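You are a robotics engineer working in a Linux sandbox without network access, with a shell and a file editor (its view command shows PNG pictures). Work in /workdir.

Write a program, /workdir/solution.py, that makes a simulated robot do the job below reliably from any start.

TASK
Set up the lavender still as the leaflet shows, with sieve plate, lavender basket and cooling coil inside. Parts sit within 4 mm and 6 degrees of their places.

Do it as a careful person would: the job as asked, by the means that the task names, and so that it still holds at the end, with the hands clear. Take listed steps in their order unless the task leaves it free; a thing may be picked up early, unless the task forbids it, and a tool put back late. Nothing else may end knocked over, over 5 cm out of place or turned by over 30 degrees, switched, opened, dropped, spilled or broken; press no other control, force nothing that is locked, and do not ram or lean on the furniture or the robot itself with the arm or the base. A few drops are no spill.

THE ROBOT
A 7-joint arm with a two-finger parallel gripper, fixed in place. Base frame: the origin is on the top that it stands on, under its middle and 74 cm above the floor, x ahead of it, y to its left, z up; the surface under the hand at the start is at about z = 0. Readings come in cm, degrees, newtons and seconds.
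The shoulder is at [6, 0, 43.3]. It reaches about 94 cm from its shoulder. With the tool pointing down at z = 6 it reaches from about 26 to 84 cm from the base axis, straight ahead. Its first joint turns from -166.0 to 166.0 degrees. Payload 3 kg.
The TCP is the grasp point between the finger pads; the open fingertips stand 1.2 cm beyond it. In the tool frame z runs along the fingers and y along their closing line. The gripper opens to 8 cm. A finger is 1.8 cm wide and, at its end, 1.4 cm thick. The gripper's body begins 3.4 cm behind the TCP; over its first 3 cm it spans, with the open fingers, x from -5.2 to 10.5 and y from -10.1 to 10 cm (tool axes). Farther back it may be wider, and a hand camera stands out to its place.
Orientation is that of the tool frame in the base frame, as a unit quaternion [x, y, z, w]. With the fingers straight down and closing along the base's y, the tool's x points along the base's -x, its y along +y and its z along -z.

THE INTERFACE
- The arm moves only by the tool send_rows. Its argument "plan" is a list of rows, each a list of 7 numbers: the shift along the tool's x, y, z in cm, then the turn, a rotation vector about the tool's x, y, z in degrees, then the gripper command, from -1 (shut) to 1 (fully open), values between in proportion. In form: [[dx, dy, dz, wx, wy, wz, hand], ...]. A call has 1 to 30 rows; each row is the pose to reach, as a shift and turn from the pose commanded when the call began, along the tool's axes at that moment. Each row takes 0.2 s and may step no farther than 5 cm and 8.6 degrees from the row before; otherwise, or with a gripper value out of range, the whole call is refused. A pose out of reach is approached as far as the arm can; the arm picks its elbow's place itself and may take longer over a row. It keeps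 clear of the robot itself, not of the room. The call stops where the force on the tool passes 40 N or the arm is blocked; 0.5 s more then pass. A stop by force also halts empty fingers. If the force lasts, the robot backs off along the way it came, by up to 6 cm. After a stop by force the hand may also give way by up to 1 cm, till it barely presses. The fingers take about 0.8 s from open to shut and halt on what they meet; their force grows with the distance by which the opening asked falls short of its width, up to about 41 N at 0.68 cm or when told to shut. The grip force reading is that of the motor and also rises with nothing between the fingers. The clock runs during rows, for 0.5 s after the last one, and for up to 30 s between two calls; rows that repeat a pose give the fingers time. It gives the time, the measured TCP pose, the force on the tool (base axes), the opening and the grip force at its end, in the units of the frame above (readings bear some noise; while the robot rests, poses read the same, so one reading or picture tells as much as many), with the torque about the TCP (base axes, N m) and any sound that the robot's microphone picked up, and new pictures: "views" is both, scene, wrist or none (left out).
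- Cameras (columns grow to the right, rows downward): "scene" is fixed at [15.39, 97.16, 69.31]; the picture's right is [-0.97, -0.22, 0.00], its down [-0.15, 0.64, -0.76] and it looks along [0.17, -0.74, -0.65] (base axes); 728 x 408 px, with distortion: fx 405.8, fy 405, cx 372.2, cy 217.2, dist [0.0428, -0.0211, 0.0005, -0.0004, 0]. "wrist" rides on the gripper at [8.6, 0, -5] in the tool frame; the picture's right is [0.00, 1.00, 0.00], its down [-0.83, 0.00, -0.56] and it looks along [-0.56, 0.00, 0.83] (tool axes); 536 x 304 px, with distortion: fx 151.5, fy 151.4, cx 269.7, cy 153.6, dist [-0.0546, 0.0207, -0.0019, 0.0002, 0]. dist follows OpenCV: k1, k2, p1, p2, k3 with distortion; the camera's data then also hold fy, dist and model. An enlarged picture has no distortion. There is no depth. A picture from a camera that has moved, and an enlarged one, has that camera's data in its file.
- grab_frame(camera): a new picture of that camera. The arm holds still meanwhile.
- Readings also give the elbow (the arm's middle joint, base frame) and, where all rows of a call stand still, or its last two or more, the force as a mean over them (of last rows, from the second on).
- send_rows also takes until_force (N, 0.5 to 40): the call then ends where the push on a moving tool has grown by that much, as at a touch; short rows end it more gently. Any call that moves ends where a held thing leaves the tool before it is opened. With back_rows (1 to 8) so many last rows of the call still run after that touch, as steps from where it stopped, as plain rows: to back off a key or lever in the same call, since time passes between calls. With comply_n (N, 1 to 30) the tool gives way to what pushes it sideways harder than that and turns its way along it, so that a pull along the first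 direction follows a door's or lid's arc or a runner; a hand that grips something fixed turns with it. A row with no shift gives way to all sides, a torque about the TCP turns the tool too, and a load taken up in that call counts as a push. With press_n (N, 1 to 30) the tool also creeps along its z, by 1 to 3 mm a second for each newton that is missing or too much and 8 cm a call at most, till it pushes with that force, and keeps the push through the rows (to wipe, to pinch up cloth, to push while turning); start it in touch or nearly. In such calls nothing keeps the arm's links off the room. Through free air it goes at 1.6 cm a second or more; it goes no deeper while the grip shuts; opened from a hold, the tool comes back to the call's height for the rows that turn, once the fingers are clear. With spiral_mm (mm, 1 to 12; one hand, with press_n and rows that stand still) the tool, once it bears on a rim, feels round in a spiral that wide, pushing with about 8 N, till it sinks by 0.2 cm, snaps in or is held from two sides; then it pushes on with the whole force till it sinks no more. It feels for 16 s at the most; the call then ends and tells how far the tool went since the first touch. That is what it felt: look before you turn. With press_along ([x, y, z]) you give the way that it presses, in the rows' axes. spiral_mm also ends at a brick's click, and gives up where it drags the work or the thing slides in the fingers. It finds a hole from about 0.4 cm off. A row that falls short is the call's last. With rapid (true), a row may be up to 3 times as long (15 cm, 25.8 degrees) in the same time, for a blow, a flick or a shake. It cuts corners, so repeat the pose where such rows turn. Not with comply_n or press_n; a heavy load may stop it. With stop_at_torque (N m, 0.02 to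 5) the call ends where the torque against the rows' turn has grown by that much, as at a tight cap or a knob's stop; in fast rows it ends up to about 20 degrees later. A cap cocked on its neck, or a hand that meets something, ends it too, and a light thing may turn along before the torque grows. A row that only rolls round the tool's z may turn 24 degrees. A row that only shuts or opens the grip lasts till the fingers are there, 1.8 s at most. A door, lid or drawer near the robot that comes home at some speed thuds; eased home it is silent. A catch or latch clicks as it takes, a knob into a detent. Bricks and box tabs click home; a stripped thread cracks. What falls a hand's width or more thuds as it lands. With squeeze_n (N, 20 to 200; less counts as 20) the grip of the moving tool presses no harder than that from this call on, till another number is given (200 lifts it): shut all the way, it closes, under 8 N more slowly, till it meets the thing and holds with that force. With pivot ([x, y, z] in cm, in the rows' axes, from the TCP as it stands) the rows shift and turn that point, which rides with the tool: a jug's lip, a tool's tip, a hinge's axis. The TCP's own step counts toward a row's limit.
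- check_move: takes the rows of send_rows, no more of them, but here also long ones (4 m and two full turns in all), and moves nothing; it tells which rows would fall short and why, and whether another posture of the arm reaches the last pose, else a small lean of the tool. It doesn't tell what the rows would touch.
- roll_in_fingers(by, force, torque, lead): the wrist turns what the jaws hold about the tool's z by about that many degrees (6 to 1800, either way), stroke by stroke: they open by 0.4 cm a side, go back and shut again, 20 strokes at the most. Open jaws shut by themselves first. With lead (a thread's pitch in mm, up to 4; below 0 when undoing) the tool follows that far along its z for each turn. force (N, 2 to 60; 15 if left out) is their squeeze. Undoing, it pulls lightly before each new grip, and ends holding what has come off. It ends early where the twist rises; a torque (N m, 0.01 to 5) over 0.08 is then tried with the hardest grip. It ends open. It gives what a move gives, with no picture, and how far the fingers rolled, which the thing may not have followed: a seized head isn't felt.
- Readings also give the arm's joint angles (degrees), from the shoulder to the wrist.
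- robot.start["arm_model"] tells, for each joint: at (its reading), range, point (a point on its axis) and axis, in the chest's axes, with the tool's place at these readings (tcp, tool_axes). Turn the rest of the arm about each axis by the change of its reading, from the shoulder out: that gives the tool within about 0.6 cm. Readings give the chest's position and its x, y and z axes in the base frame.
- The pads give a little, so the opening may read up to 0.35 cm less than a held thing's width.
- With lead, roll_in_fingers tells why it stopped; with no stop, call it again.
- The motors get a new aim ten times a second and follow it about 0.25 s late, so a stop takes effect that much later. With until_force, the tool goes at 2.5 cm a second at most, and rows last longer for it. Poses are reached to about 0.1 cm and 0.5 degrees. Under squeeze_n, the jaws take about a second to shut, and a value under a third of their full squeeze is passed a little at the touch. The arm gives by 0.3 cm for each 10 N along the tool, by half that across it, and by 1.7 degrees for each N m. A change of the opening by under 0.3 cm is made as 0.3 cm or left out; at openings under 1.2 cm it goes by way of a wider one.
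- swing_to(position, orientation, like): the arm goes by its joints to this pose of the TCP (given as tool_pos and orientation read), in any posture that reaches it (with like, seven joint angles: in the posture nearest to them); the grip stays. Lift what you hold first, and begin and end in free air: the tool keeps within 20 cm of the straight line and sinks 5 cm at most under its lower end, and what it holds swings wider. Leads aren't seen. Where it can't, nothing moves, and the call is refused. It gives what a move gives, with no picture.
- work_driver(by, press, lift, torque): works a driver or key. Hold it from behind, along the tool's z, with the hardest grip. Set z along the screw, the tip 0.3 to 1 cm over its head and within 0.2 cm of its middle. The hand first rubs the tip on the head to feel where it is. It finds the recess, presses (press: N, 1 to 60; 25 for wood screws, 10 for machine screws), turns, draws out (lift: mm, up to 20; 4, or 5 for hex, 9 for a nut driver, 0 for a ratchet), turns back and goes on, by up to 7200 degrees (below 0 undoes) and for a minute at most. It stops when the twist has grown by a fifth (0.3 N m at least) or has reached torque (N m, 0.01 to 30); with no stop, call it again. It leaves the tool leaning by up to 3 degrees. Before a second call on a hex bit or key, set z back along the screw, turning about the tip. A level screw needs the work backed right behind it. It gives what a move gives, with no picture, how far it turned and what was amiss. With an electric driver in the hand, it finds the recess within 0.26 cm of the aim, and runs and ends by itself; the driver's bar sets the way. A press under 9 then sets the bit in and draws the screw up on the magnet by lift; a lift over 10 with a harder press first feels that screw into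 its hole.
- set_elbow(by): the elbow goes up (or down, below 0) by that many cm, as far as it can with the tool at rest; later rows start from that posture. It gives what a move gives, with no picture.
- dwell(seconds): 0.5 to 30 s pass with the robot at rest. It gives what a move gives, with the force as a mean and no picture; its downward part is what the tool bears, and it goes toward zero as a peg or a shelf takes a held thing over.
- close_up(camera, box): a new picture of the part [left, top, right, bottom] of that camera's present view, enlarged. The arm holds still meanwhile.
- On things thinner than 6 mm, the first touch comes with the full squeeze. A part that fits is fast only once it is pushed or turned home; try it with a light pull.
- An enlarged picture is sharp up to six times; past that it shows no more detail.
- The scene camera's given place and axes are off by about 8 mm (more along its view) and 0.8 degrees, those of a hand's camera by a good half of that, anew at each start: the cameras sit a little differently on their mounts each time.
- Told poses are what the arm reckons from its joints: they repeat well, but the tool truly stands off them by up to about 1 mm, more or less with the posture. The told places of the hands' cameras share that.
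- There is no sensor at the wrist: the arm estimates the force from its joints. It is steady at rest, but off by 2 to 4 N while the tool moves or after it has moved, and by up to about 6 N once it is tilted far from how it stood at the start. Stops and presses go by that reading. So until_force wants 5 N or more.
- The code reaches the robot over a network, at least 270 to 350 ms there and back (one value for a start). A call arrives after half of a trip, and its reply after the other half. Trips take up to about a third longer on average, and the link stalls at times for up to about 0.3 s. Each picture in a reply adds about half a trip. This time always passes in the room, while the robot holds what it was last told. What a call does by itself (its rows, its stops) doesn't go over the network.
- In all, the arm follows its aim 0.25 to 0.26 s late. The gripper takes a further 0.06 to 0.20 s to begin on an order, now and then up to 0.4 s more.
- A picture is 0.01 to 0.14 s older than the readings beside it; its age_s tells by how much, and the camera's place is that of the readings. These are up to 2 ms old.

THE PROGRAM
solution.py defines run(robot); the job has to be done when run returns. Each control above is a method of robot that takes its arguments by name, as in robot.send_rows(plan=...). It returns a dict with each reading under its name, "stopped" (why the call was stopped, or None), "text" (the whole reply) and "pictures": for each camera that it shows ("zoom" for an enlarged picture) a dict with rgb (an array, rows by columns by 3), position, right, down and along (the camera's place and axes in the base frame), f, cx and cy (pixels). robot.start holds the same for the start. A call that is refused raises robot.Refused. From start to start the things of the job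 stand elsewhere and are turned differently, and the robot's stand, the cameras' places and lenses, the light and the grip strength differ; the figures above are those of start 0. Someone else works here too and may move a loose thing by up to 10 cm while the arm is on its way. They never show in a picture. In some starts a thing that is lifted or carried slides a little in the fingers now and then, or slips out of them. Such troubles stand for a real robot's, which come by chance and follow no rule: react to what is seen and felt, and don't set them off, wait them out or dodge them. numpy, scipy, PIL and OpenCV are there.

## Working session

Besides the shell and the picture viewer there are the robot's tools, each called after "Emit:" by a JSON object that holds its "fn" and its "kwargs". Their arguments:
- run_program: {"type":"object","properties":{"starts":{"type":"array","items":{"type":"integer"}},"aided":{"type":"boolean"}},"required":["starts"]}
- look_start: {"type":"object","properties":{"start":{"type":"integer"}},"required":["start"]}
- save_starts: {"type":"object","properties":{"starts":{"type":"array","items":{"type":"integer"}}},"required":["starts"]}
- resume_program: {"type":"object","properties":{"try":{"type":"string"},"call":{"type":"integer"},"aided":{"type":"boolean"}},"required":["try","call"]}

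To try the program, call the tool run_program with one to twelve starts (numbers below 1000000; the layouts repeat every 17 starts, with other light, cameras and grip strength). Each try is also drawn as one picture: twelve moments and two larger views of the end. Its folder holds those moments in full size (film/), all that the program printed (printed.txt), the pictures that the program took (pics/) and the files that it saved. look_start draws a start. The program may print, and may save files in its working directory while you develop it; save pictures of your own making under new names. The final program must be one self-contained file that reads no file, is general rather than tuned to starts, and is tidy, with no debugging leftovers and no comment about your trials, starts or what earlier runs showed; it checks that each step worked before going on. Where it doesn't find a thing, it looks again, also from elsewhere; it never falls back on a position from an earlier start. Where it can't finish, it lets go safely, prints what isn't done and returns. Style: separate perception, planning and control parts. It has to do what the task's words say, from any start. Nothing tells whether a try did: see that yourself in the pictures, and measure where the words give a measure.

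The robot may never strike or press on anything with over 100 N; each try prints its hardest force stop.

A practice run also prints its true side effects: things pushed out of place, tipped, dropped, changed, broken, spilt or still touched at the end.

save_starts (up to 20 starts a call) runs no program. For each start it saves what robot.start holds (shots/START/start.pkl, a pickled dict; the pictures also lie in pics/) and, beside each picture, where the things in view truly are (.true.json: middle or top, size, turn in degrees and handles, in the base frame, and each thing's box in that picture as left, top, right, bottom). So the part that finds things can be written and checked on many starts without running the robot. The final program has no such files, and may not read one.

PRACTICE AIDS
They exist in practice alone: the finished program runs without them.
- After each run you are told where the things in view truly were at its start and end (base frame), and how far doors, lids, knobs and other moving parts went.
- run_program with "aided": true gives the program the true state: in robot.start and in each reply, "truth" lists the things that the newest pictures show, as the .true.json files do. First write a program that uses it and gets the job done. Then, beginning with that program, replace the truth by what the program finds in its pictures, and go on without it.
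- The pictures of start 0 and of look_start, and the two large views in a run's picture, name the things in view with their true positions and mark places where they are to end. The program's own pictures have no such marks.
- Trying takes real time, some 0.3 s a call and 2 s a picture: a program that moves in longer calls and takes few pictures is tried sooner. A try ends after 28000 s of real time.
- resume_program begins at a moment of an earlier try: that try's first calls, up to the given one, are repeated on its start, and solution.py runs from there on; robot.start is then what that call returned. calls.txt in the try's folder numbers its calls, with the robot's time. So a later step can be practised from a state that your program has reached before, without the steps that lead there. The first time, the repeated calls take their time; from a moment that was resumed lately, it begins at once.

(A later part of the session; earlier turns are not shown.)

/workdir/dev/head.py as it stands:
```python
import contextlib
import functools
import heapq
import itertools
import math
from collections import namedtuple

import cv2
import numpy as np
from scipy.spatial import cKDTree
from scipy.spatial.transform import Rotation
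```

View /workdir/runs/026_start25/film.png

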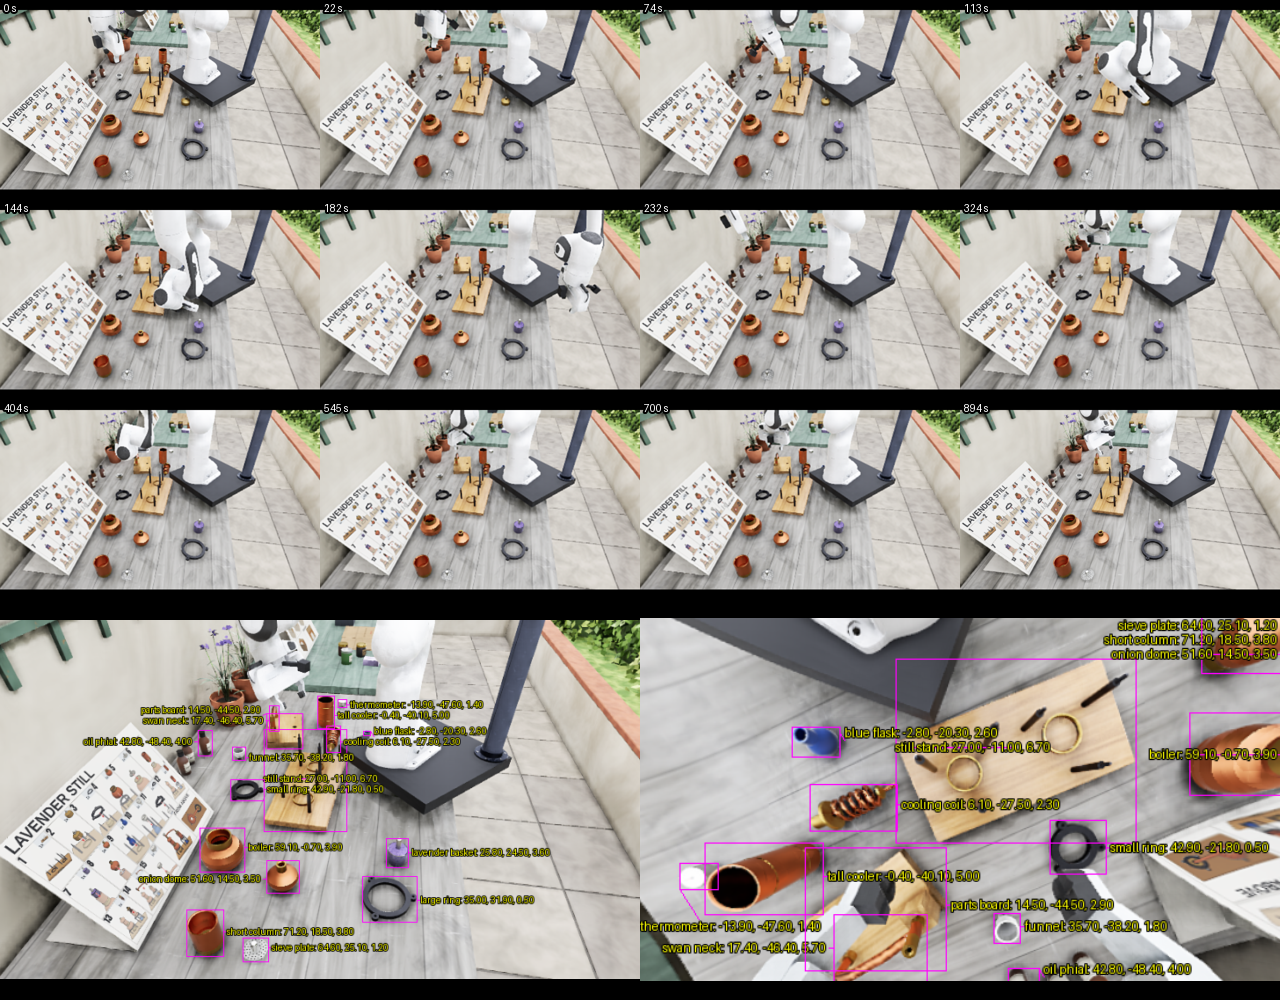

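```bash
cd /workdir && wc -l src/*.py dev/head.py
```

```text
    96 src/a_math.py
   108 src/b_kin.py
   207 src/c_shapes.py
   224 src/d_things.py
   210 src/e_fit.py
   340 src/f_find.py
   217 src/g_scene.py
   407 src/h_plan.py
   146 src/i_arm.py
   103 src/j_scout.py
   291 src/k_job.py
    12 dev/head.py
  2361 total
```

```bash
cd /workdir && cat src/k_job.py
```

```text
# ======================================================================
# Control: the job
# ======================================================================

class Assembler:
    """Takes the parts one by one to their seats."""

    SQUEEZE = 45.0
    MOST_STEPS = 20

    def __init__(self, robot):
        self.scout = Scout(robot)
        self.arm, self.eyes, self.scene = self.scout.arm, self.scout.eyes, self.scout.scene
        self.grasp = self.intended = None  # how the part sits in the fingers, and how it was meant to
        self.aim = None  # the tool pose that the hand is making for
        self.parked = []
        self.way_out = []  # tool poses that lead back to free air

    def assemble(self):
        self.scout.survey()
        for part in self.scene.parts:
            try:
                self.install(part)
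            except Trouble:
                self.let_go(part)
                raise
        self.inspect()

    def install(self, part):
        """Seat a part; after a mishap, look what has become of it and try anew."""
        lost, missed = part.pose is None, []
        self.scout.failed.clear()
        for _ in range(self.MOST_STEPS):
            try:
                self.back_out()
                if lost and not self.scout.find(part):
                    break
                lost = False
                if not part.seated:
                    self.step(part)
                if part.seated:
                    return
            except Trouble as trouble:
                print(f"{part.name}: {trouble}")
                lost = lost or isinstance(trouble, Lost)
                if isinstance(trouble, Slipped):
                    self.note_fall(part)
                elif self.aim is not None:
                    if isinstance(trouble, Blocked) or any(close(self.aim, aim, 1, 12) for aim in missed):
                        self.scout.failed.append(self.aim)
                    missed.append(self.aim)
                self.aim = None
        raise Trouble(f"the {part.name} " + ("is not to be seen" if part.pose is None else "could not be seated"))

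    def step(self, part):
        """Do what comes next for a part: set it down, take it, or make room for the hand."""
        if self.grasp is not None:
            self.place(part)
        elif plan := self.approach(part):
            self.pick(part, plan)
        else:
            self.nudge(part)

    def note_fall(self, part):
        """Expect a part that has left the fingers right below them."""
        part.pose, self.grasp = self.arm.tool @ inverse(self.grasp.tool), None
        seat = part.kind.spun(self.scene.seat_of(part), part.pose)
        drop = corners_of(part)[:, 2].min() - ground_under(part.middle, self.scene.things())
        part.pose = seat if math.dist(part.pose[:2, 3], seat[:2, 3]) < 2.5 else moved(part.pose, -UP * drop)

    def back_out(self):
        while self.way_out:
            if not close(self.arm.tool, self.way_out[0], 0.15, 1.0):
                self.arm.slide(self.way_out[0], touch=20.0)
            self.way_out.pop(0)

    def creep(self, target):
        """Slide to a tool pose, and stop at a touch."""
        if not close(self.arm.tool, target, 0.06, 0.5):
            reachable = close(self.arm.tool, target, 1.0, 3.0) or self.arm.can_slide(target)
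            if not (reachable and self.arm.slide(target, touch=9.0)):
                raise Blocked("the hand's way is blocked")

    # ---- picking ----

    def plan(self, part):
        """A plan that takes the part to its seat, or else to a place where it can be gripped better; or None."""
        planner, kind, depth = self.scout.planner(part), part.kind, self.scene.depth_of(part)
        goals = [(self.scene.seat_of(part), kind.depth)]
        direct = planner.transfer(kind, part.pose, depth, goals)
        if direct is None and self.parked.count(part) > 1 and self.scout.failed:
            self.scout.failed.clear()
            return self.plan(part)
        if direct and (part in self.parked or not planner.regrasp_pays(kind, direct, goals)):
            return direct
        return planner.transfer(kind, part.pose, depth, self.parking(planner, part)) or direct

    def parking(self, planner, part):
        holes = [(hole, HOLE_DEPTH) for hole in self.scene.holes_for(part.kind) if gap(hole, part.pose)[0] > 2]
        return holes + planner.parking(part.kind, part.middle)

    def approach(self, part):
        """Bring the hand over the part, planning anew as long as things there are found to have moved."""
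        for _ in range(4):
            plan, near = self.plan(part), self.scene.loose_near(part, 25.0)
            if plan is None:
                return None
            before = {thing: thing.pose for thing in [part, *near]}
            self.aim = plan.pick.pose @ plan.grasp.tool
            self.arm.open(min(self.arm.asked, plan.pick.opening))
            self.scout.travel(plan.pick.joints)
            self.arm.open(plan.pick.opening)
            wide = self.eyes.tile()
            self.scene.refresh([wide], near)
            if self.scene.refit([self.eyes.on(corners_of(part), 2.0)], part) < PLAUSIBLE:
                if not self.scene.follow([wide], part):
                    raise Lost("it is not where it was")
            elif all(thing.kind.alike(thing.pose, pose, 0.7, 6) for thing, pose in before.items()):
                return plan
        raise Trouble("things keep moving")

    def nudge(self, part):
        """Make sure that a part which cannot be taken lies as it seems to; if so, push it to a roomier place."""
        arm, seemed = self.arm, part.pose
        if not self.scout.verify(part, [seemed]):
            raise Lost("it is not where it was")
        if part.seated or not part.kind.alike(seemed, part.pose, 0.7, 6):
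            return
        push = self.scout.planner(part).nudge(part.kind, part.pose)
        if push is None:
            self.scout.failed.clear()
            raise Trouble("there is no way to get at it")
        self.aim, seen = push.tool, part.pose
        self.scout.travel(push.joints)
        self.scene.refresh([self.eyes.tile()], [part, *self.scene.loose_near(part, 25.0)])
        if not part.kind.alike(seen, part.pose, 0.7, 6):
            raise Trouble("it has moved")
        arm.open(0.0)
        self.way_out = [moved(push.tool, push.above)]
        self.creep(push.tool)
        arm.slide(moved(push.tool, push.way), 2.0, 9.0)
        part.pose = between(part.pose, push.outcome, gap(arm.tool, push.tool)[0] / np.linalg.norm(push.way))
        self.way_out = [moved(arm.tool, offset - unit(push.way)) for offset in (0, push.above)]
        raise Lost("it had to be pushed to where the hand has room")

    def pick(self, part, plan):
        grasp, visit, route = plan.grasp, plan.pick, plan.pick.route

        def spot(offset):
            return moved(part.kind.spun(part.pose, visit.pose) @ grasp.tool, offset)

        self.way_out = [spot(route.empty)]
        self.creep(spot(route.mouth))
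        seen, views = part.pose, [self.eyes.on(corners_of(part))]
        if self.scene.search(views, part).share_in_view(part.kind, seen) > 0.5:
            if self.scene.refit(views, part) < FAINT or not part.kind.alike(seen, part.pose, 0.7, 6):
                raise Trouble("it is not under the hand")
        self.way_out = [spot(route.mouth), spot(route.empty)]
        self.creep(spot(route.mouth))
        self.creep(spot(0))
        if not self.arm.grip(grasp.width, self.SQUEEZE):
            self.arm.open(visit.opening)
            raise Lost("the fingers did not get hold of it")
        self.grasp = self.intended = grasp
        self.way_out = [spot(route.mouth), spot(route.loaded)]
        self.back_out()

    # ---- placing ----

    def observe(self, part, supports=(), expected=0.4):
        """Measure how the part sits in the fingers, and where the things are that it is to stand on.

        Tells whether the first of those things is seen."""
        scene, tool = self.scene, self.arm.tool
        part.pose = tool @ inverse(self.grasp.tool)
        mouths = [corners[corners[:, 2] > corners[:, 2].max() - 3] for corners in map(corners_of, supports)
                  if np.ptp(corners[:, :2], axis=0).max() < 20]
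        if supports:
            mouths.append(apply(scene.seat_of(part), part.kind.body.corners))
        views = [self.eyes.on(np.concatenate([corners_of(part), *mouths]))]
        find = scene.search(views, part).in_hand(part.kind, part.pose, tool, expected)
        if find.score < min(expected, PLAUSIBLE):
            wide = scene.search([self.eyes.tile()], part).swung(part.kind, part.pose, tool)
            find = simplest_of([find, wide], 0.8)
        part.pose = find.pose
        self.grasp = self.grasp._replace(tool=inverse(part.pose) @ tool)
        return all([scene.touch_up(views, thing) for thing in supports][:1])

    def place(self, part):
        """Set the held part in its seat; where the grasp is not fit for that, put it down to take it anew."""
        regripped = abs(self.arm.opening - self.grasp.width) > 0.45
        if regripped:
            self.grasp = self.grasp._replace(width=self.arm.opening + 0.1)
        self.observe(part, expected=1.0 if regripped else 0.4)
        goals = [(self.scene.seat_of(part), part.kind.depth)]
        visit = self.scout.planner(part).placing(part.kind, goals, self.grasp_for_planning())
        if visit is None:
            self.park(part)
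            return
        self.insert(part, visit, self.scene.supports(part))
        if not self.scene.sits([self.eyes.on(corners_of(part), 2.0)], part):
            raise Lost("it is not clearly seen in its seat")

    def park(self, part):
        planner = self.scout.planner(part)
        visit = planner.placing(part.kind, self.parking(planner, part), self.grasp_for_planning())
        if visit is None:
            raise Trouble("there is no place to put it")
        self.insert(part, visit, [])
        self.parked.append(part)

    def grasp_for_planning(self):
        """The grasp as it was meant, unless it has come out otherwise by more than the plans allow for."""
        same = self.grasp.width == self.intended.width and close(self.grasp.tool, self.intended.tool, 0.35, 4)
        return self.intended if same else self.grasp

    def insert(self, part, visit, supports):
        """Carry the part to its goal, line it up at the mouth, lower it and let go."""
        arm, scene, route = self.arm, self.scene, visit.route

        def spot(offset):
            goal = scene.seat_of(part) if supports else visit.pose
            return moved(part.kind.spun(goal, visit.pose) @ self.grasp.tool, offset)

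        self.aim = visit.pose @ self.grasp_for_planning().tool
        self.scout.travel(visit.joints, part, load_of(part.kind, self.grasp))
        planned = spot(0)
        if not self.observe(part, supports):
            scene.refresh([self.eyes.tile()], [scene.stand])
        if not close(planned, spot(0), 0.8, 6):
            raise Trouble("it has moved in the fingers, or its seat has")
        self.way_out = [spot(route.loaded)]
        self.creep(spot(route.loaded))
        self.creep(spot(route.mouth))
        self.way_out = [spot(route.mouth), spot(route.loaded)]
        for height in [visit.depth + 0.7] + [1.2] * (visit.depth > 3):
            for _ in range(3):
                self.creep(spot(UP * height))
                self.observe(part, supports, 0.0)
                if close(arm.tool, spot(UP * height), 0.12, 1.5):
                    break
        self.lower(part, spot)
        self.way_out = [moved(arm.tool, route.mouth), moved(arm.tool, route.empty)]
        arm.open(visit.opening)
        self.grasp = None
        self.back_out()

    def lower(self, part, spot):
        """Lower the part till it bears on something; if that is not yet its seat, feel for the way in."""
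        for push in (lambda: self.arm.slide(spot(UP * -0.35), 0.8, 8.0), lambda: self.arm.feel_in(14.0)):
            push()
            self.observe(part, expected=0.0)
            short = self.arm.tool[2, 3] - spot(0)[2, 3]
            if short < 0.35:
                return
        raise Trouble(f"it stopped {short:.1f} cm short of its seat")

    # ---- ending ----

    def inspect(self):
        """Look the still over from all sides; a part that shows there but not in its seat no longer counts as seated."""
        scene = self.scene
        views = self.scout.views_round(scene.named["short column"], (32, 32, 32), 14.0)
        for part in scene.parts:
            if scene.search(views, part).share_in_view(part.kind, part.pose) > 0.7:
                scene.sits(views, part)

    def let_go(self, part):
        """Put down what is held, and take the hand away."""
        with contextlib.suppress(Trouble):
            self.back_out()
            if self.grasp is not None:
                self.scout.failed.clear()
                self.park(part)
        with contextlib.suppress(Trouble):
            if self.arm.held_width is not None:
                self.way_out.insert(0, self.arm.tool)
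                self.arm.slide(moved(self.arm.tool, -UP * self.arm.tool[2, 3]), touch=8.0)
                self.arm.open(min(self.arm.opening + 1.2, FULL_OPENING))
            self.back_out()
            self.arm.slide(moved(self.arm.tool, UP * 6.0))


def run(robot):
    assembler = Assembler(robot)
    try:
        assembler.assemble()
    except (Trouble, robot.Refused) as trouble:
        print(f"Stopped: {trouble}.")
    undone = [part.name for part in assembler.scene.parts if not part.seated]
    print(f"Not in place: {', '.join(undone)}." if undone else "The still is set up.")
```

```bash
cd /workdir && cat src/h_plan.py
```

```text
# ======================================================================
# Planning: free space, grasps, ways in and out, and paths
# ======================================================================

TRAVEL_MARGIN = 2.0
JOINT_MARGIN = 4.5
LEAST_ROOM = 0.12
PICK_GAPS, RELEASE_GAPS = (2.0, 1.0), (1.2, 0.7, 0.45)  # how much wider than the part the fingers open
FULL_RESERVE = 1.8  # how far a part in a deep grip can slide down before it leaves the pads
PUSH_GAP, LENS_ROOM = 0.7, 3.0
COSTLIEST = 35.0
LOOKOUT_HEIGHT = 13.5  # the empty hand comes in above every loose part

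Grasp = namedtuple("Grasp", "cost tool width")  # the tool's pose in the part's frame
# The tool's offsets at which it is past a seat's mouth, in free air with the part, and in free air without it.
Route = namedtuple("Route", "mouth loaded empty")
# The part's pose and its depth in the seat there; the way in and out, and the posture in which that way begins.
Visit = namedtuple("Visit", "cost pose depth route joints opening")
Plan = namedtuple("Plan", "cost grasp pick place")
# The tool's pose where a push begins; its way; the offset and posture from which it comes; the part's likely pose after it.
Push = namedtuple("Push", "tool way above joints outcome")


PALM_FIELD, FINGER_FIELD = Field(PALM, 0.2), Field(Body(*fingers_at(0.0).shapes[:3]), 0.08)
HAND_CORNERS = np.concatenate([fingers_at(FULL_OPENING).corners, PALM.corners])


def hand_distance(tool, opening, columns):
    """How far the hand is from the nearest of the points, which are the columns of an array."""
    back = inverse(tool).astype(np.float32)
    own = back[:3, :3] @ columns + back[:3, 3:]
    palm = PALM_FIELD.nearest(own)
    own[1] = np.abs(own[1]) - opening / 2
    return min(palm, FINGER_FIELD.nearest(own))


def columns_of(points):
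    return np.ascontiguousarray(points.T, np.float32)


class Space:
    """The things on the table as clouds of points, with the room that the robot has among them."""

    PLINTH_POINTS = PLINTH.surface(1.2)
    PLINTH_COLUMNS = columns_of(PLINTH_POINTS[PLINTH_POINTS[:, 2] < 60])
    # Balls that cover the arm: the joint whose frame holds the ball, its place in that frame, its radius.
    BALLS = ((2, (4, 0, -12), 7.0), (3, (0, 0, 0), 8.5), (3, (-8, 0, 9), 7.0), (3, (-8, 0, 18), 7.0),
             (4, (0, 4, -11), 7.0), (4, (0, -4, -11), 7.0), (5, (0, 5, 0), 6.5), (5, (0, -5, 0), 6.5),
             (6, (0, 0, -4), 5.5), (6, (0, 0, 1), 5.5))

    def __init__(self, kinematics, things):
        self.kinematics, self.things = kinematics, things
        clouds = [apply(thing.pose, thing.kind.points) for thing in things]
        self.clouds = [columns_of(cloud) for cloud in clouds]
        self.lows = np.array([cloud.min(axis=0) for cloud in clouds]).reshape(-1, 3)
        self.highs = np.array([cloud.max(axis=0) for cloud in clouds]).reshape(-1, 3)
        self.tree = cKDTree(np.concatenate(clouds + [self.PLINTH_POINTS]))

    def hand_room(self, tool, opening, limit=TRAVEL_MARGIN):
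        """The room round the hand; the fingertips may come close to the table, and the robot shuns its plinth."""
        corners = apply(tool, HAND_CORNERS)
        low, high = corners.min(axis=0) - limit, corners.max(axis=0) + limit
        if low[2] + limit < 0.08:
            return 0.0
        room = min(limit, np.min(corners[:, 2] + np.where(HAND_CORNERS[:, 2] > -1, 0.9, -0.3)))
        for k in np.flatnonzero(np.all((self.lows < high) & (self.highs > low), axis=1)):
            room = min(room, hand_distance(tool, opening, self.clouds[k]))
            if room < 0:
                return room
        if low[0] < 16 and low[1] < 23 and high[1] > -14:
            room = min(room, hand_distance(tool, FULL_OPENING, self.PLINTH_COLUMNS) - 0.6)
        return room

    def load_room(self, tool, load, limit=TRAVEL_MARGIN):
        """The room round the points of a held part, which are given in the tool's frame."""
        points = apply(tool, load)
        return min(limit, points[:, 2].min(), self.tree.query(points, distance_upper_bound=limit)[0].min())

    def clearance(self, points):
        """The room round some points, negative if they reach into a thing."""
        low, high = points.min(axis=0) - TRAVEL_MARGIN, points.max(axis=0) + TRAVEL_MARGIN
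        near = [self.things[k] for k in np.flatnonzero(np.all((self.lows < high) & (self.highs > low), axis=1))]
        return min(TRAVEL_MARGIN, PLINTH.distance(points).min(),
                   *(thing.kind.bulk.distance(apply(inverse(thing.pose), points)).min() for thing in near))

    def roominess(self, spots):
        """For each spot of the table, how well the hand could work there."""
        beside = [np.minimum(self.tree.query(spots * (1, 1, 0) + UP * z)[0], most) for z, most in ((1, 9), (8, 14), (17, 14))]
        return np.mean(beside, axis=0) - np.maximum(np.abs(np.hypot(spots[:, 0], spots[:, 1]) - 50) - 13, 0) / 3

    def arm_room(self, joints, limit=TRAVEL_MARGIN):
        frames = self.kinematics.frames(joints)
        centres = np.stack([frames[..., k, :3, :3] @ at + frames[..., k, :3, 3] for k, at, _ in self.BALLS], axis=-2)
        reach = np.minimum(self.tree.query(centres, distance_upper_bound=10 + limit)[0], centres[..., 2])
        return np.minimum((reach - [radius for _, _, radius in self.BALLS]).min(axis=-1), limit)

    def room(self, tool, opening, load, limit=TRAVEL_MARGIN):
        room = self.hand_room(tool, opening, limit)
        return room if load is None or room <= 0 else self.load_room(tool, load, room)


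@functools.lru_cache(maxsize=None)
def grasps_of(kind):
    """The ways to hold a part, the handiest first."""
    found, points = [], kind.bulk.surface(0.3)
    tilts = [0] + [sign * t for t in (8, 15, 22, 30, 40, 50, 60, 75, 90, 110, 130, 150) for sign in (-1, 1)] + [180]
    for hold, tilt in itertools.product(kind.holds, tilts):
        if hold.blind[0] < tilt < hold.blind[1]:
            continue
        cosine, sine = np.abs(level(tilt)[:2]) + 1e-9
        ahead, behind = (min(reach / cosine, PAD_ASIDE / sine) for reach in (PAD_AHEAD, PAD_BEHIND))
        length, along = hold.high - hold.low, apply(inverse(hold.at), points)[:, 2]
        beyond = columns_of(points[(along < hold.low - 0.05) | (along > hold.high + 0.05)])
        for reserve in (0.55, 0.72, *np.arange(0.95, 2.0, 0.25), *np.arange(2.4, length + 0.5, 0.8)):
            overlap = min(reserve, length) - max(reserve - ahead - behind, 0)
            height = hold.high - reserve + ahead if abs(tilt) <= 90 else hold.low + reserve - ahead
            tool = hold.at @ tool_down((0, 0, height), 0, tilt)
            if (overlap > min(0.5, 0.9 * length) and hand_distance(tool, hold.width + 0.6, columns_of(kind.points)) > 0.1
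                    and hand_distance(tool, hold.width + 0.25, beyond) > 0
                    and kind.bulk.distance(apply(tool, [LENS]))[0] > LENS_ROOM):
                above = np.clip((tool[2, 3] - kind.weight[2]) / 2, -1, 1)
                cost = (hold.cost + min(abs(tilt), 90) / 30 + 0.5 * (1 - above) + 2 * max(min(length, 1.5) - overlap, 0)
                        + 6 * max(FULL_RESERVE - reserve, 0) ** 2)
                found.append(Grasp(cost, tool, hold.width))
    return sorted(found, key=lambda grasp: grasp.cost)


def load_of(kind, grasp):
    """Points on the part, in the tool's frame."""
    return apply(inverse(grasp.tool), kind.bulk.surface(1.0))


class Planner:
    """Plans for one part among the other things, from the posture that the arm has now."""

    def __init__(self, kinematics, things, joints, failed=()):
        self.kinematics, self.joints, self.failed = kinematics, np.asarray(joints), failed
        self.space = Space(kinematics, things)

    def distance(self, joints):
        """A cost for the way from the present posture."""
        return np.abs((joints - self.joints) / (400, 300, 300, 300, 300, 300, 300)).sum(axis=-1)

    def effort(self, joints):
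        return self.kinematics.strain(joints) + self.distance(joints)

    def transfer(self, kind, pose, depth, goals):
        """The best grasp with which the part can be taken from `depth` deep in a seat and set at one of the goals."""
        best, bound, patience = None, COSTLIEST, np.inf
        for grasp in grasps_of(kind):
            patience -= 1
            if grasp.cost + 1.0 >= bound or patience < 0:
                break
            pick = self.visit(kind, pose, depth, grasp, bound - grasp.cost, picking=True)
            place = pick and self.placing(kind, goals, grasp, bound - grasp.cost - pick.cost)
            if place:
                best = Plan(grasp.cost + pick.cost + place.cost, grasp, pick, place)
                bound, patience = best.cost - 0.4, 4 * (pick.cost + place.cost) ** 1.5
        return best

    def placing(self, kind, goals, grasp, bound=COSTLIEST):
        """The best way to set the held part at one of the goals: (pose, depth of the seat) pairs, the best first."""
        for goal, depth in goals:
            visit = self.visit(kind, goal, depth, grasp, bound, picking=False)
            if visit:
                return visit
        return None

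    def regrasp_pays(self, kind, plan, goals):
        """Whether a far better grasp than the plan's would do at the goals, if the part stood free on the table."""
        return any(self.placing(kind, goals, grasp, plan.place.cost + 4) for grasp in grasps_of(kind)
                   if grasp.cost < plan.grasp.cost - 5 and apply(grasp.tool, HAND_CORNERS)[:, 2].min() > 0.1)

    def visit(self, kind, pose, depth, grasp, bound, picking):
        """The best way for the hand to take the part from a pose or to leave it there, if it costs under `bound`."""
        poses = kind.spins(pose)
        tools = np.array(poses) @ grasp.tool
        efforts = np.maximum(*(self.kinematics.least_costs(shift(z=rise) @ tools, self.effort) for rise in (0, depth + 2)))
        openings = [min(grasp.width + extra, FULL_OPENING) for extra in (PICK_GAPS if picking else RELEASE_GAPS)]
        queue = [(effort, k, None, None) for k, effort in enumerate(efforts) if tools[k, 2, 2] < 0.3
                 and not any(close(tools[k], other, 1, 12) for other in self.failed)]
        heapq.heapify(queue)
        best, tries = None, 0
        while queue and queue[0][0] < bound - 0.2 and tries < (3 if best else 9):
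            _, k, cost, opening = heapq.heappop(queue)
            if cost is None:
                cost, opening = min((0.5 * n + self.crowding(self.space.hand_room(tools[k], opening, 1.2)), opening)
                                    for n, opening in enumerate(openings))
                heapq.heappush(queue, (efforts[k] + cost, k, cost, opening))
                continue
            tries += 1
            for extra, route in self.routes(kind, poses[k], grasp, depth, opening, LOOKOUT_HEIGHT * picking):
                effort, joints = self.postures_along(tools[k], route, picking)
                if cost + extra + effort < bound:
                    bound = cost + extra + effort
                    best = Visit(bound, poses[k], depth, route, joints, opening)
                if effort < efforts[k] + 0.7:
                    break
        return best

    @staticmethod
    def crowding(room):
        return 3.0 * (1.2 - room) ** 2 if room >= LEAST_ROOM else np.inf

    def routes(self, kind, pose, grasp, depth, opening, height):
        """Ways out to free air, with their costs: up out of the seat or aside, then on upward or at a slant.

        The empty hand goes up to `height`, and a part that might swing down in the fingers gets room to hang."""
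        tool, load = pose @ grasp.tool, load_of(kind, grasp)
        own, free = columns_of(apply(pose, kind.points)), TRAVEL_MARGIN + 0.2
        lever = abs(np.cross(apply(pose, kind.weight) - tool[:3, 3], UP) @ tool[:3, 1])
        hanging = np.linalg.norm(load, axis=1).max() + free if lever > 1.5 else 0.0
        outward = heading(tool[:3, 3] - self.kinematics.shoulder)
        aside = 3.5 * level(heading(np.cross(tool[:3, 1], UP)))
        mouths = [(0.0, UP * (depth + 2.5), min(0.7, self.space.load_room(moved(tool, UP * (depth + 0.8)), load) - 0.2))]
        mouths += [(2.0, UP + side * aside, 0.7) for side in (1, -1) if not depth]
        ways = [(0.0, UP), (0.5, unit(0.3 * UP - tool[:3, 2]))]
        ways += [(0.3 * slant + 0.15 + abs(off) / 200, unit(UP + slant * level(outward + off)))
                 for off in (0, -25, 25, -50, 50) for slant in (0.5, 1.0, 1.7)]
        for (first, mouth, least), (then, way) in itertools.product(mouths, sorted(ways, key=lambda way: way[0])):
            offsets = [*np.linspace(0 * mouth, mouth, int(np.linalg.norm(mouth)) + 2)[1:], *np.outer(range(1, 20), way) + mouth]
            tightest, loaded = 1.2, None
            for offset in offsets:
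                there = moved(tool, offset)
                room, beside = self.space.hand_room(there, opening, free + 0.1), hand_distance(there, opening, own)
                tightest = min(tightest, room)
                if room < LEAST_ROOM or beside < 0.05:
                    break
                if offset[2] < depth + 0.8:
                    continue
                carried = self.space.load_room(there, load, free + 0.1)
                if carried < least:
                    break
                if loaded is None and offset[2] >= mouth[2] and min(room, carried) > free and there[2, 3] > hanging:
                    loaded = offset
                if loaded is not None and min(room, beside) > free and offset[2] > max(5.0, height - tool[2, 3]):
                    yield first + then + self.crowding(tightest) / 3, Route(mouth, loaded, offset)
                    break

    def postures_along(self, spot, route, picking):
        """The cost of the arm's postures along a route from a tool pose, and the posture in which to come in."""
        kinematics, outside = self.kinematics, moved(spot, route.empty if picking else route.loaded)
        inner, outer, last = (kinematics.postures(tool) for tool in (spot, outside, moved(spot, route.empty)))
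        if not (len(inner) and len(last) and np.any(kinematics.margin(outer) > JOINT_MARGIN)):
            return np.inf, None
        hard = kinematics.strain(inner)[:, None] + np.maximum(np.abs(inner[:, None] - outer).max(axis=2) - 30, 0) / 10

        def nearest(joints):
            return np.argmin(np.abs(joints[:, None, 3:] - outer[:, 3:]).max(axis=2)
                             + 0.1 * np.abs(joints[:, None, 2] - outer[:, 2]), axis=1)

        def cost(joints):
            own = kinematics.strain(joints) + 100 * (kinematics.margin(joints) <= JOINT_MARGIN)
            return np.maximum(own, hard.min(axis=0)[nearest(joints)]) + 0.2 * own + self.distance(joints)

        joints = kinematics.best(outside, cost)
        within = inner[hard[:, nearest(joints[None])[0]].argmin()]
        if self.space.arm_room(within) < 1.0 or not self.can_swing_to(joints):
            return np.inf, None
        return cost(joints[None])[0], joints

    def can_swing_to(self, joints):
        return self.kinematics.margin(joints) > JOINT_MARGIN and self.space.arm_room(joints) >= TRAVEL_MARGIN

    def parking(self, kind, avoid):
        """Goals on the roomiest spots of the table for setting a part down, in order to take it anew."""
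        spots = np.array([level(a) * r for a in range(-80, 81, 4) for r in range(38, 63, 3)])
        merit = self.space.roominess(spots) - np.linalg.norm(spots - avoid, axis=1) / 30
        merit[np.linalg.norm(spots - avoid, axis=1) < 8] = -np.inf
        chosen = []
        for spot in spots[np.argsort(-merit)]:
            if len(chosen) < 2 and all(np.linalg.norm(spot - other) > 10 for other in chosen):
                chosen.append(spot)
        tilts = (0, *kind.rests[:1]) if kind.foot > 0.5 and kind.period < 360 else kind.rests[:1]
        return [(moved(pose, spot), 0.0) for tilt in tilts for spot in chosen for pose in kind.attitudes(tilt, 60)]

    def nudge(self, kind, pose):
        """The push with the shut fingers that leaves the most room for taking a part, or None."""
        points, weight = apply(pose, kind.points), apply(pose, kind.weight)
        flat = (points - weight) * (1, 1, 0)
        spread = np.sum(flat ** 2, axis=1).mean()
        hands = [(spin @ grasp.tool, min(grasp.width + 1, FULL_OPENING)) for grasp in grasps_of(kind)
                 if grasp.cost < grasps_of(kind)[0].cost + 5 for spin in kind.spins(pose)]
        hands = [hand for hand in hands if hand[0][2, 2] < -0.5 and apply(hand[0], HAND_CORNERS)[:, 2].min() > 0.1]
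        hands = hands[::len(hands) // 150 + 1]

        def motion(lever, way):
            share = spread / (spread + lever @ lever)
            return nudged(np.eye(4), (*way * share, 0, 0, math.degrees(np.cross(lever, way)[2] * share / spread)), weight)

        def merit(lever, way):
            move = motion(lever, way)
            access = max([0.0] + [self.space.hand_room(move @ tool, opening) for tool, opening in hands])
            return 3 * access + self.space.roominess(apply(move, [weight]))[0] - np.linalg.norm(way) / 10

        trials = [(np.zeros(3), level(a) * length) for a in range(0, 360, 15) for length in (3, 6, 9, 12)]
        trials += [(level(a + side) * (extent - inset), level(a) * length) for a in range(0, 360, 15) for side in (90, -90)
                   for length in (2, 3.5) for inset in (1.2, 2.8) if (extent := np.max(flat @ level(a + side))) > 4.5]
        least, now = min(0.5, self.space.clearance(points) - 0.15), merit(*np.zeros((2, 3)))
        rated = [(merit(lever, way), lever, way) for lever, way in trials
                 if all(self.space.clearance(apply(motion(lever, k / 6 * way), points[::3])) > least for k in range(1, 7))]
        pushes = (self.pushing(columns_of(points), weight + lever, way, motion(lever, way) @ pose)
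                  for rating, lever, way in sorted(rated, key=lambda entry: -entry[0]) if rating > now)
        return next(filter(None, pushes), None)

    def pushing(self, own, aim, way, outcome):
        """How the hand can push the points of a part along a way through the point `aim`; or None."""
        ahead, room = unit(way), self.space.hand_room
        stroke = way + PUSH_GAP * ahead
        for height, tilt, yaw in itertools.product((-0.5, 0.5, 1.3, 2.1), (0, -13, 13, -26, 26), range(0, 360, 15)):
            tools = (tool_down(aim + UP * height - back * ahead, heading(way) + yaw, tilt) for back in np.arange(10, 0, -0.2))
            tool = next((tool for tool in tools if hand_distance(tool, 0, own) < PUSH_GAP), None)
            if (tool is None or PALM_FIELD.nearest(columns_of(apply(inverse(tool), own.T))) < 1.1
                    or hand_distance(moved(tool, PUSH_GAP * ahead), 0, own) > 0.1
                    or any(room(moved(tool, share * stroke), 0) < 0.4 for share in np.linspace(0, 1, 10))
                    or any(close(tool, other, 1, 12) for other in self.failed)):
                continue
            for above in (rise * direction for rise in (LOOKOUT_HEIGHT, 24) for direction in (UP, -tool[:3, 2])):
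                down, up = ([moved(tool, end + share * above) for share in np.linspace(0, 1, 20)] for end in (0, stroke))
                if (all(room(there, 0) > 0.4 for there in down + up) and all(hand_distance(there, 0, own) > 0.25 for there in down)
                        and room(down[-1], FULL_OPENING) >= TRAVEL_MARGIN and room(up[-1], FULL_OPENING) > 1
                        and self.kinematics.least_costs(down[::19] + up[::19], self.kinematics.strain).max() < 4):
                    return Push(tool, stroke, above, self.kinematics.best(down[-1], self.effort), outcome)
        return None

    def lookout(self, point, distance, yaws):
        """The handiest posture from which the camera sees a point, facing one of these ways; or None."""
        tools = [tool_down((0, 0, 0), yaw, tilt) for yaw in yaws for tilt in (0, -15, 15, -30)]
        tools = [moved(tool, point - apply(tool, LENS + distance * CLEAR_SIGHT)) for tool in tools]
        efforts = self.kinematics.least_costs(tools, self.effort) + np.tile((0, 0.2, 0.2, 0.5), len(yaws))
        for k in np.argsort(efforts)[:np.sum(efforts < 8)]:
            if self.space.hand_room(tools[k], FULL_OPENING, 2.8) >= 2.8:
                joints = self.kinematics.best(tools[k], self.effort)
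                if joints is not None and self.can_swing_to(joints):
                    return joints
        return None


class Router:
    """Finds ways for the arm through free air, from its present posture, with the points of a held part if any."""

    SWEEP = np.array([0.6, 0.6, 0.3, 0.5, 0.25, 0.25, 0.12])  # about how far a degree of each joint moves the hand
    STRIDE = np.array([10, 12, 10, 7, 20, 14, 25])

    def __init__(self, space, joints, opening, load):
        self.space, self.kinematics, self.joints, self.opening, self.load = space, space.kinematics, joints, opening, load
        self.tool = self.kinematics.tool(joints)
        self.room_here = space.room(self.tool, opening, load)

    def path(self, goal):
        """Postures through which the arm can swing to the posture `goal`, or None."""
        if self.free(self.joints, goal):
            return [goal]
        free = functools.lru_cache(None)(lambda first, last: self.free(np.array(first), np.array(last)))
        ends = [self.escapes(self.joints), self.escapes(goal)]
        for (_, first), (_, last) in sorted(itertools.product(*ends), key=lambda pair: pair[0][0] + pair[1][0]):
            stops = [tuple(posture) for posture in (self.joints, first, last, goal)]
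            if free(*stops[:2]) and free(*stops[2:]) and free(*stops[1:3]):
                return self.shortened([self.joints, first, last, goal])
        return self.detour(goal)

    def escapes(self, joints):
        """The posture itself and others above it, with their costs."""
        tool, found = self.kinematics.tool(joints), [(0.0, joints)]
        outward = level(heading(tool[:3, 3] - self.kinematics.shoulder))
        for rise, out in itertools.product((0, 5, 10, 16, 23, 32, 42), (0, -9, 9, -20, 18)):
            if (rise or out) and tool[2, 3] + rise < 62:
                other = self.kinematics.nearest(moved(tool, rise * UP + out * outward), joints, 40)
                if other is not None and self.kinematics.margin(other) > JOINT_MARGIN:
                    found.append((rise + abs(out) / 2 + np.abs(other - joints).max() / 20, other))
        return found

    def detour(self, goal, rounds=900):
        """Grow random chains of postures from both ends, favouring high ones, till two of them can be joined."""
        random = np.random.default_rng(0)
        trees = [[self.joints]], [[goal]]
        for k in range(rounds):
            own, other = trees[k % 2], trees[1 - k % 2]
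            heights = np.minimum(self.kinematics.tool(np.array([chain[-1] for chain in own]))[:, 2, 3], 50)
            chain = own[np.argmax(heights + random.gumbel(size=len(own)) * 6)]
            posture = np.clip(chain[-1] + random.normal(size=7) * self.STRIDE * random.uniform(0.3, 1.3),
                              self.kinematics.low + JOINT_MARGIN, self.kinematics.high - JOINT_MARGIN)
            if self.free(chain[-1], posture):
                own.append(chain + [posture])
                for near in sorted(other, key=lambda end: np.abs(end[-1] - posture) @ self.SWEEP)[:2]:
                    if self.free(posture, near[-1]):
                        return self.shortened((own[-1] + near[::-1])[::-1 if k % 2 else 1])
        return None

    def shortened(self, stops):
        """The stops after the first, without those that can be skipped."""
        if len(stops) == 1:
            return []
        k = next(k for k in range(len(stops) - 1, 0, -1) if k == 1 or self.free(stops[0], stops[k]))
        return [stops[k]] * bool(np.any(stops[k] != stops[0])) + self.shortened(stops[k:])

    def free(self, first, last):
        """Whether the joints can go straight from one posture to the other; less room will do near a tight start."""
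        count = int(np.abs(last - first) @ self.SWEEP / 1.2) + 2
        joints = np.linspace(first, last, count)
        tools = self.kinematics.tool(joints)
        gone = np.linalg.norm(tools[:, :3, 3] - self.tool[:3, 3], axis=1)
        needed = np.minimum(TRAVEL_MARGIN, self.room_here - 0.2 + gone / 8) - 0.01
        order = sorted(range(count), key=lambda k: (k % 8 > 0, k % 2))
        return bool(np.all(tools[:, 2, 2] < 0.4)
                    and all(self.space.room(tools[k], self.opening, self.load) >= needed[k] for k in order)
                    and np.all(self.space.arm_room(joints) >= needed - 1.0))
```

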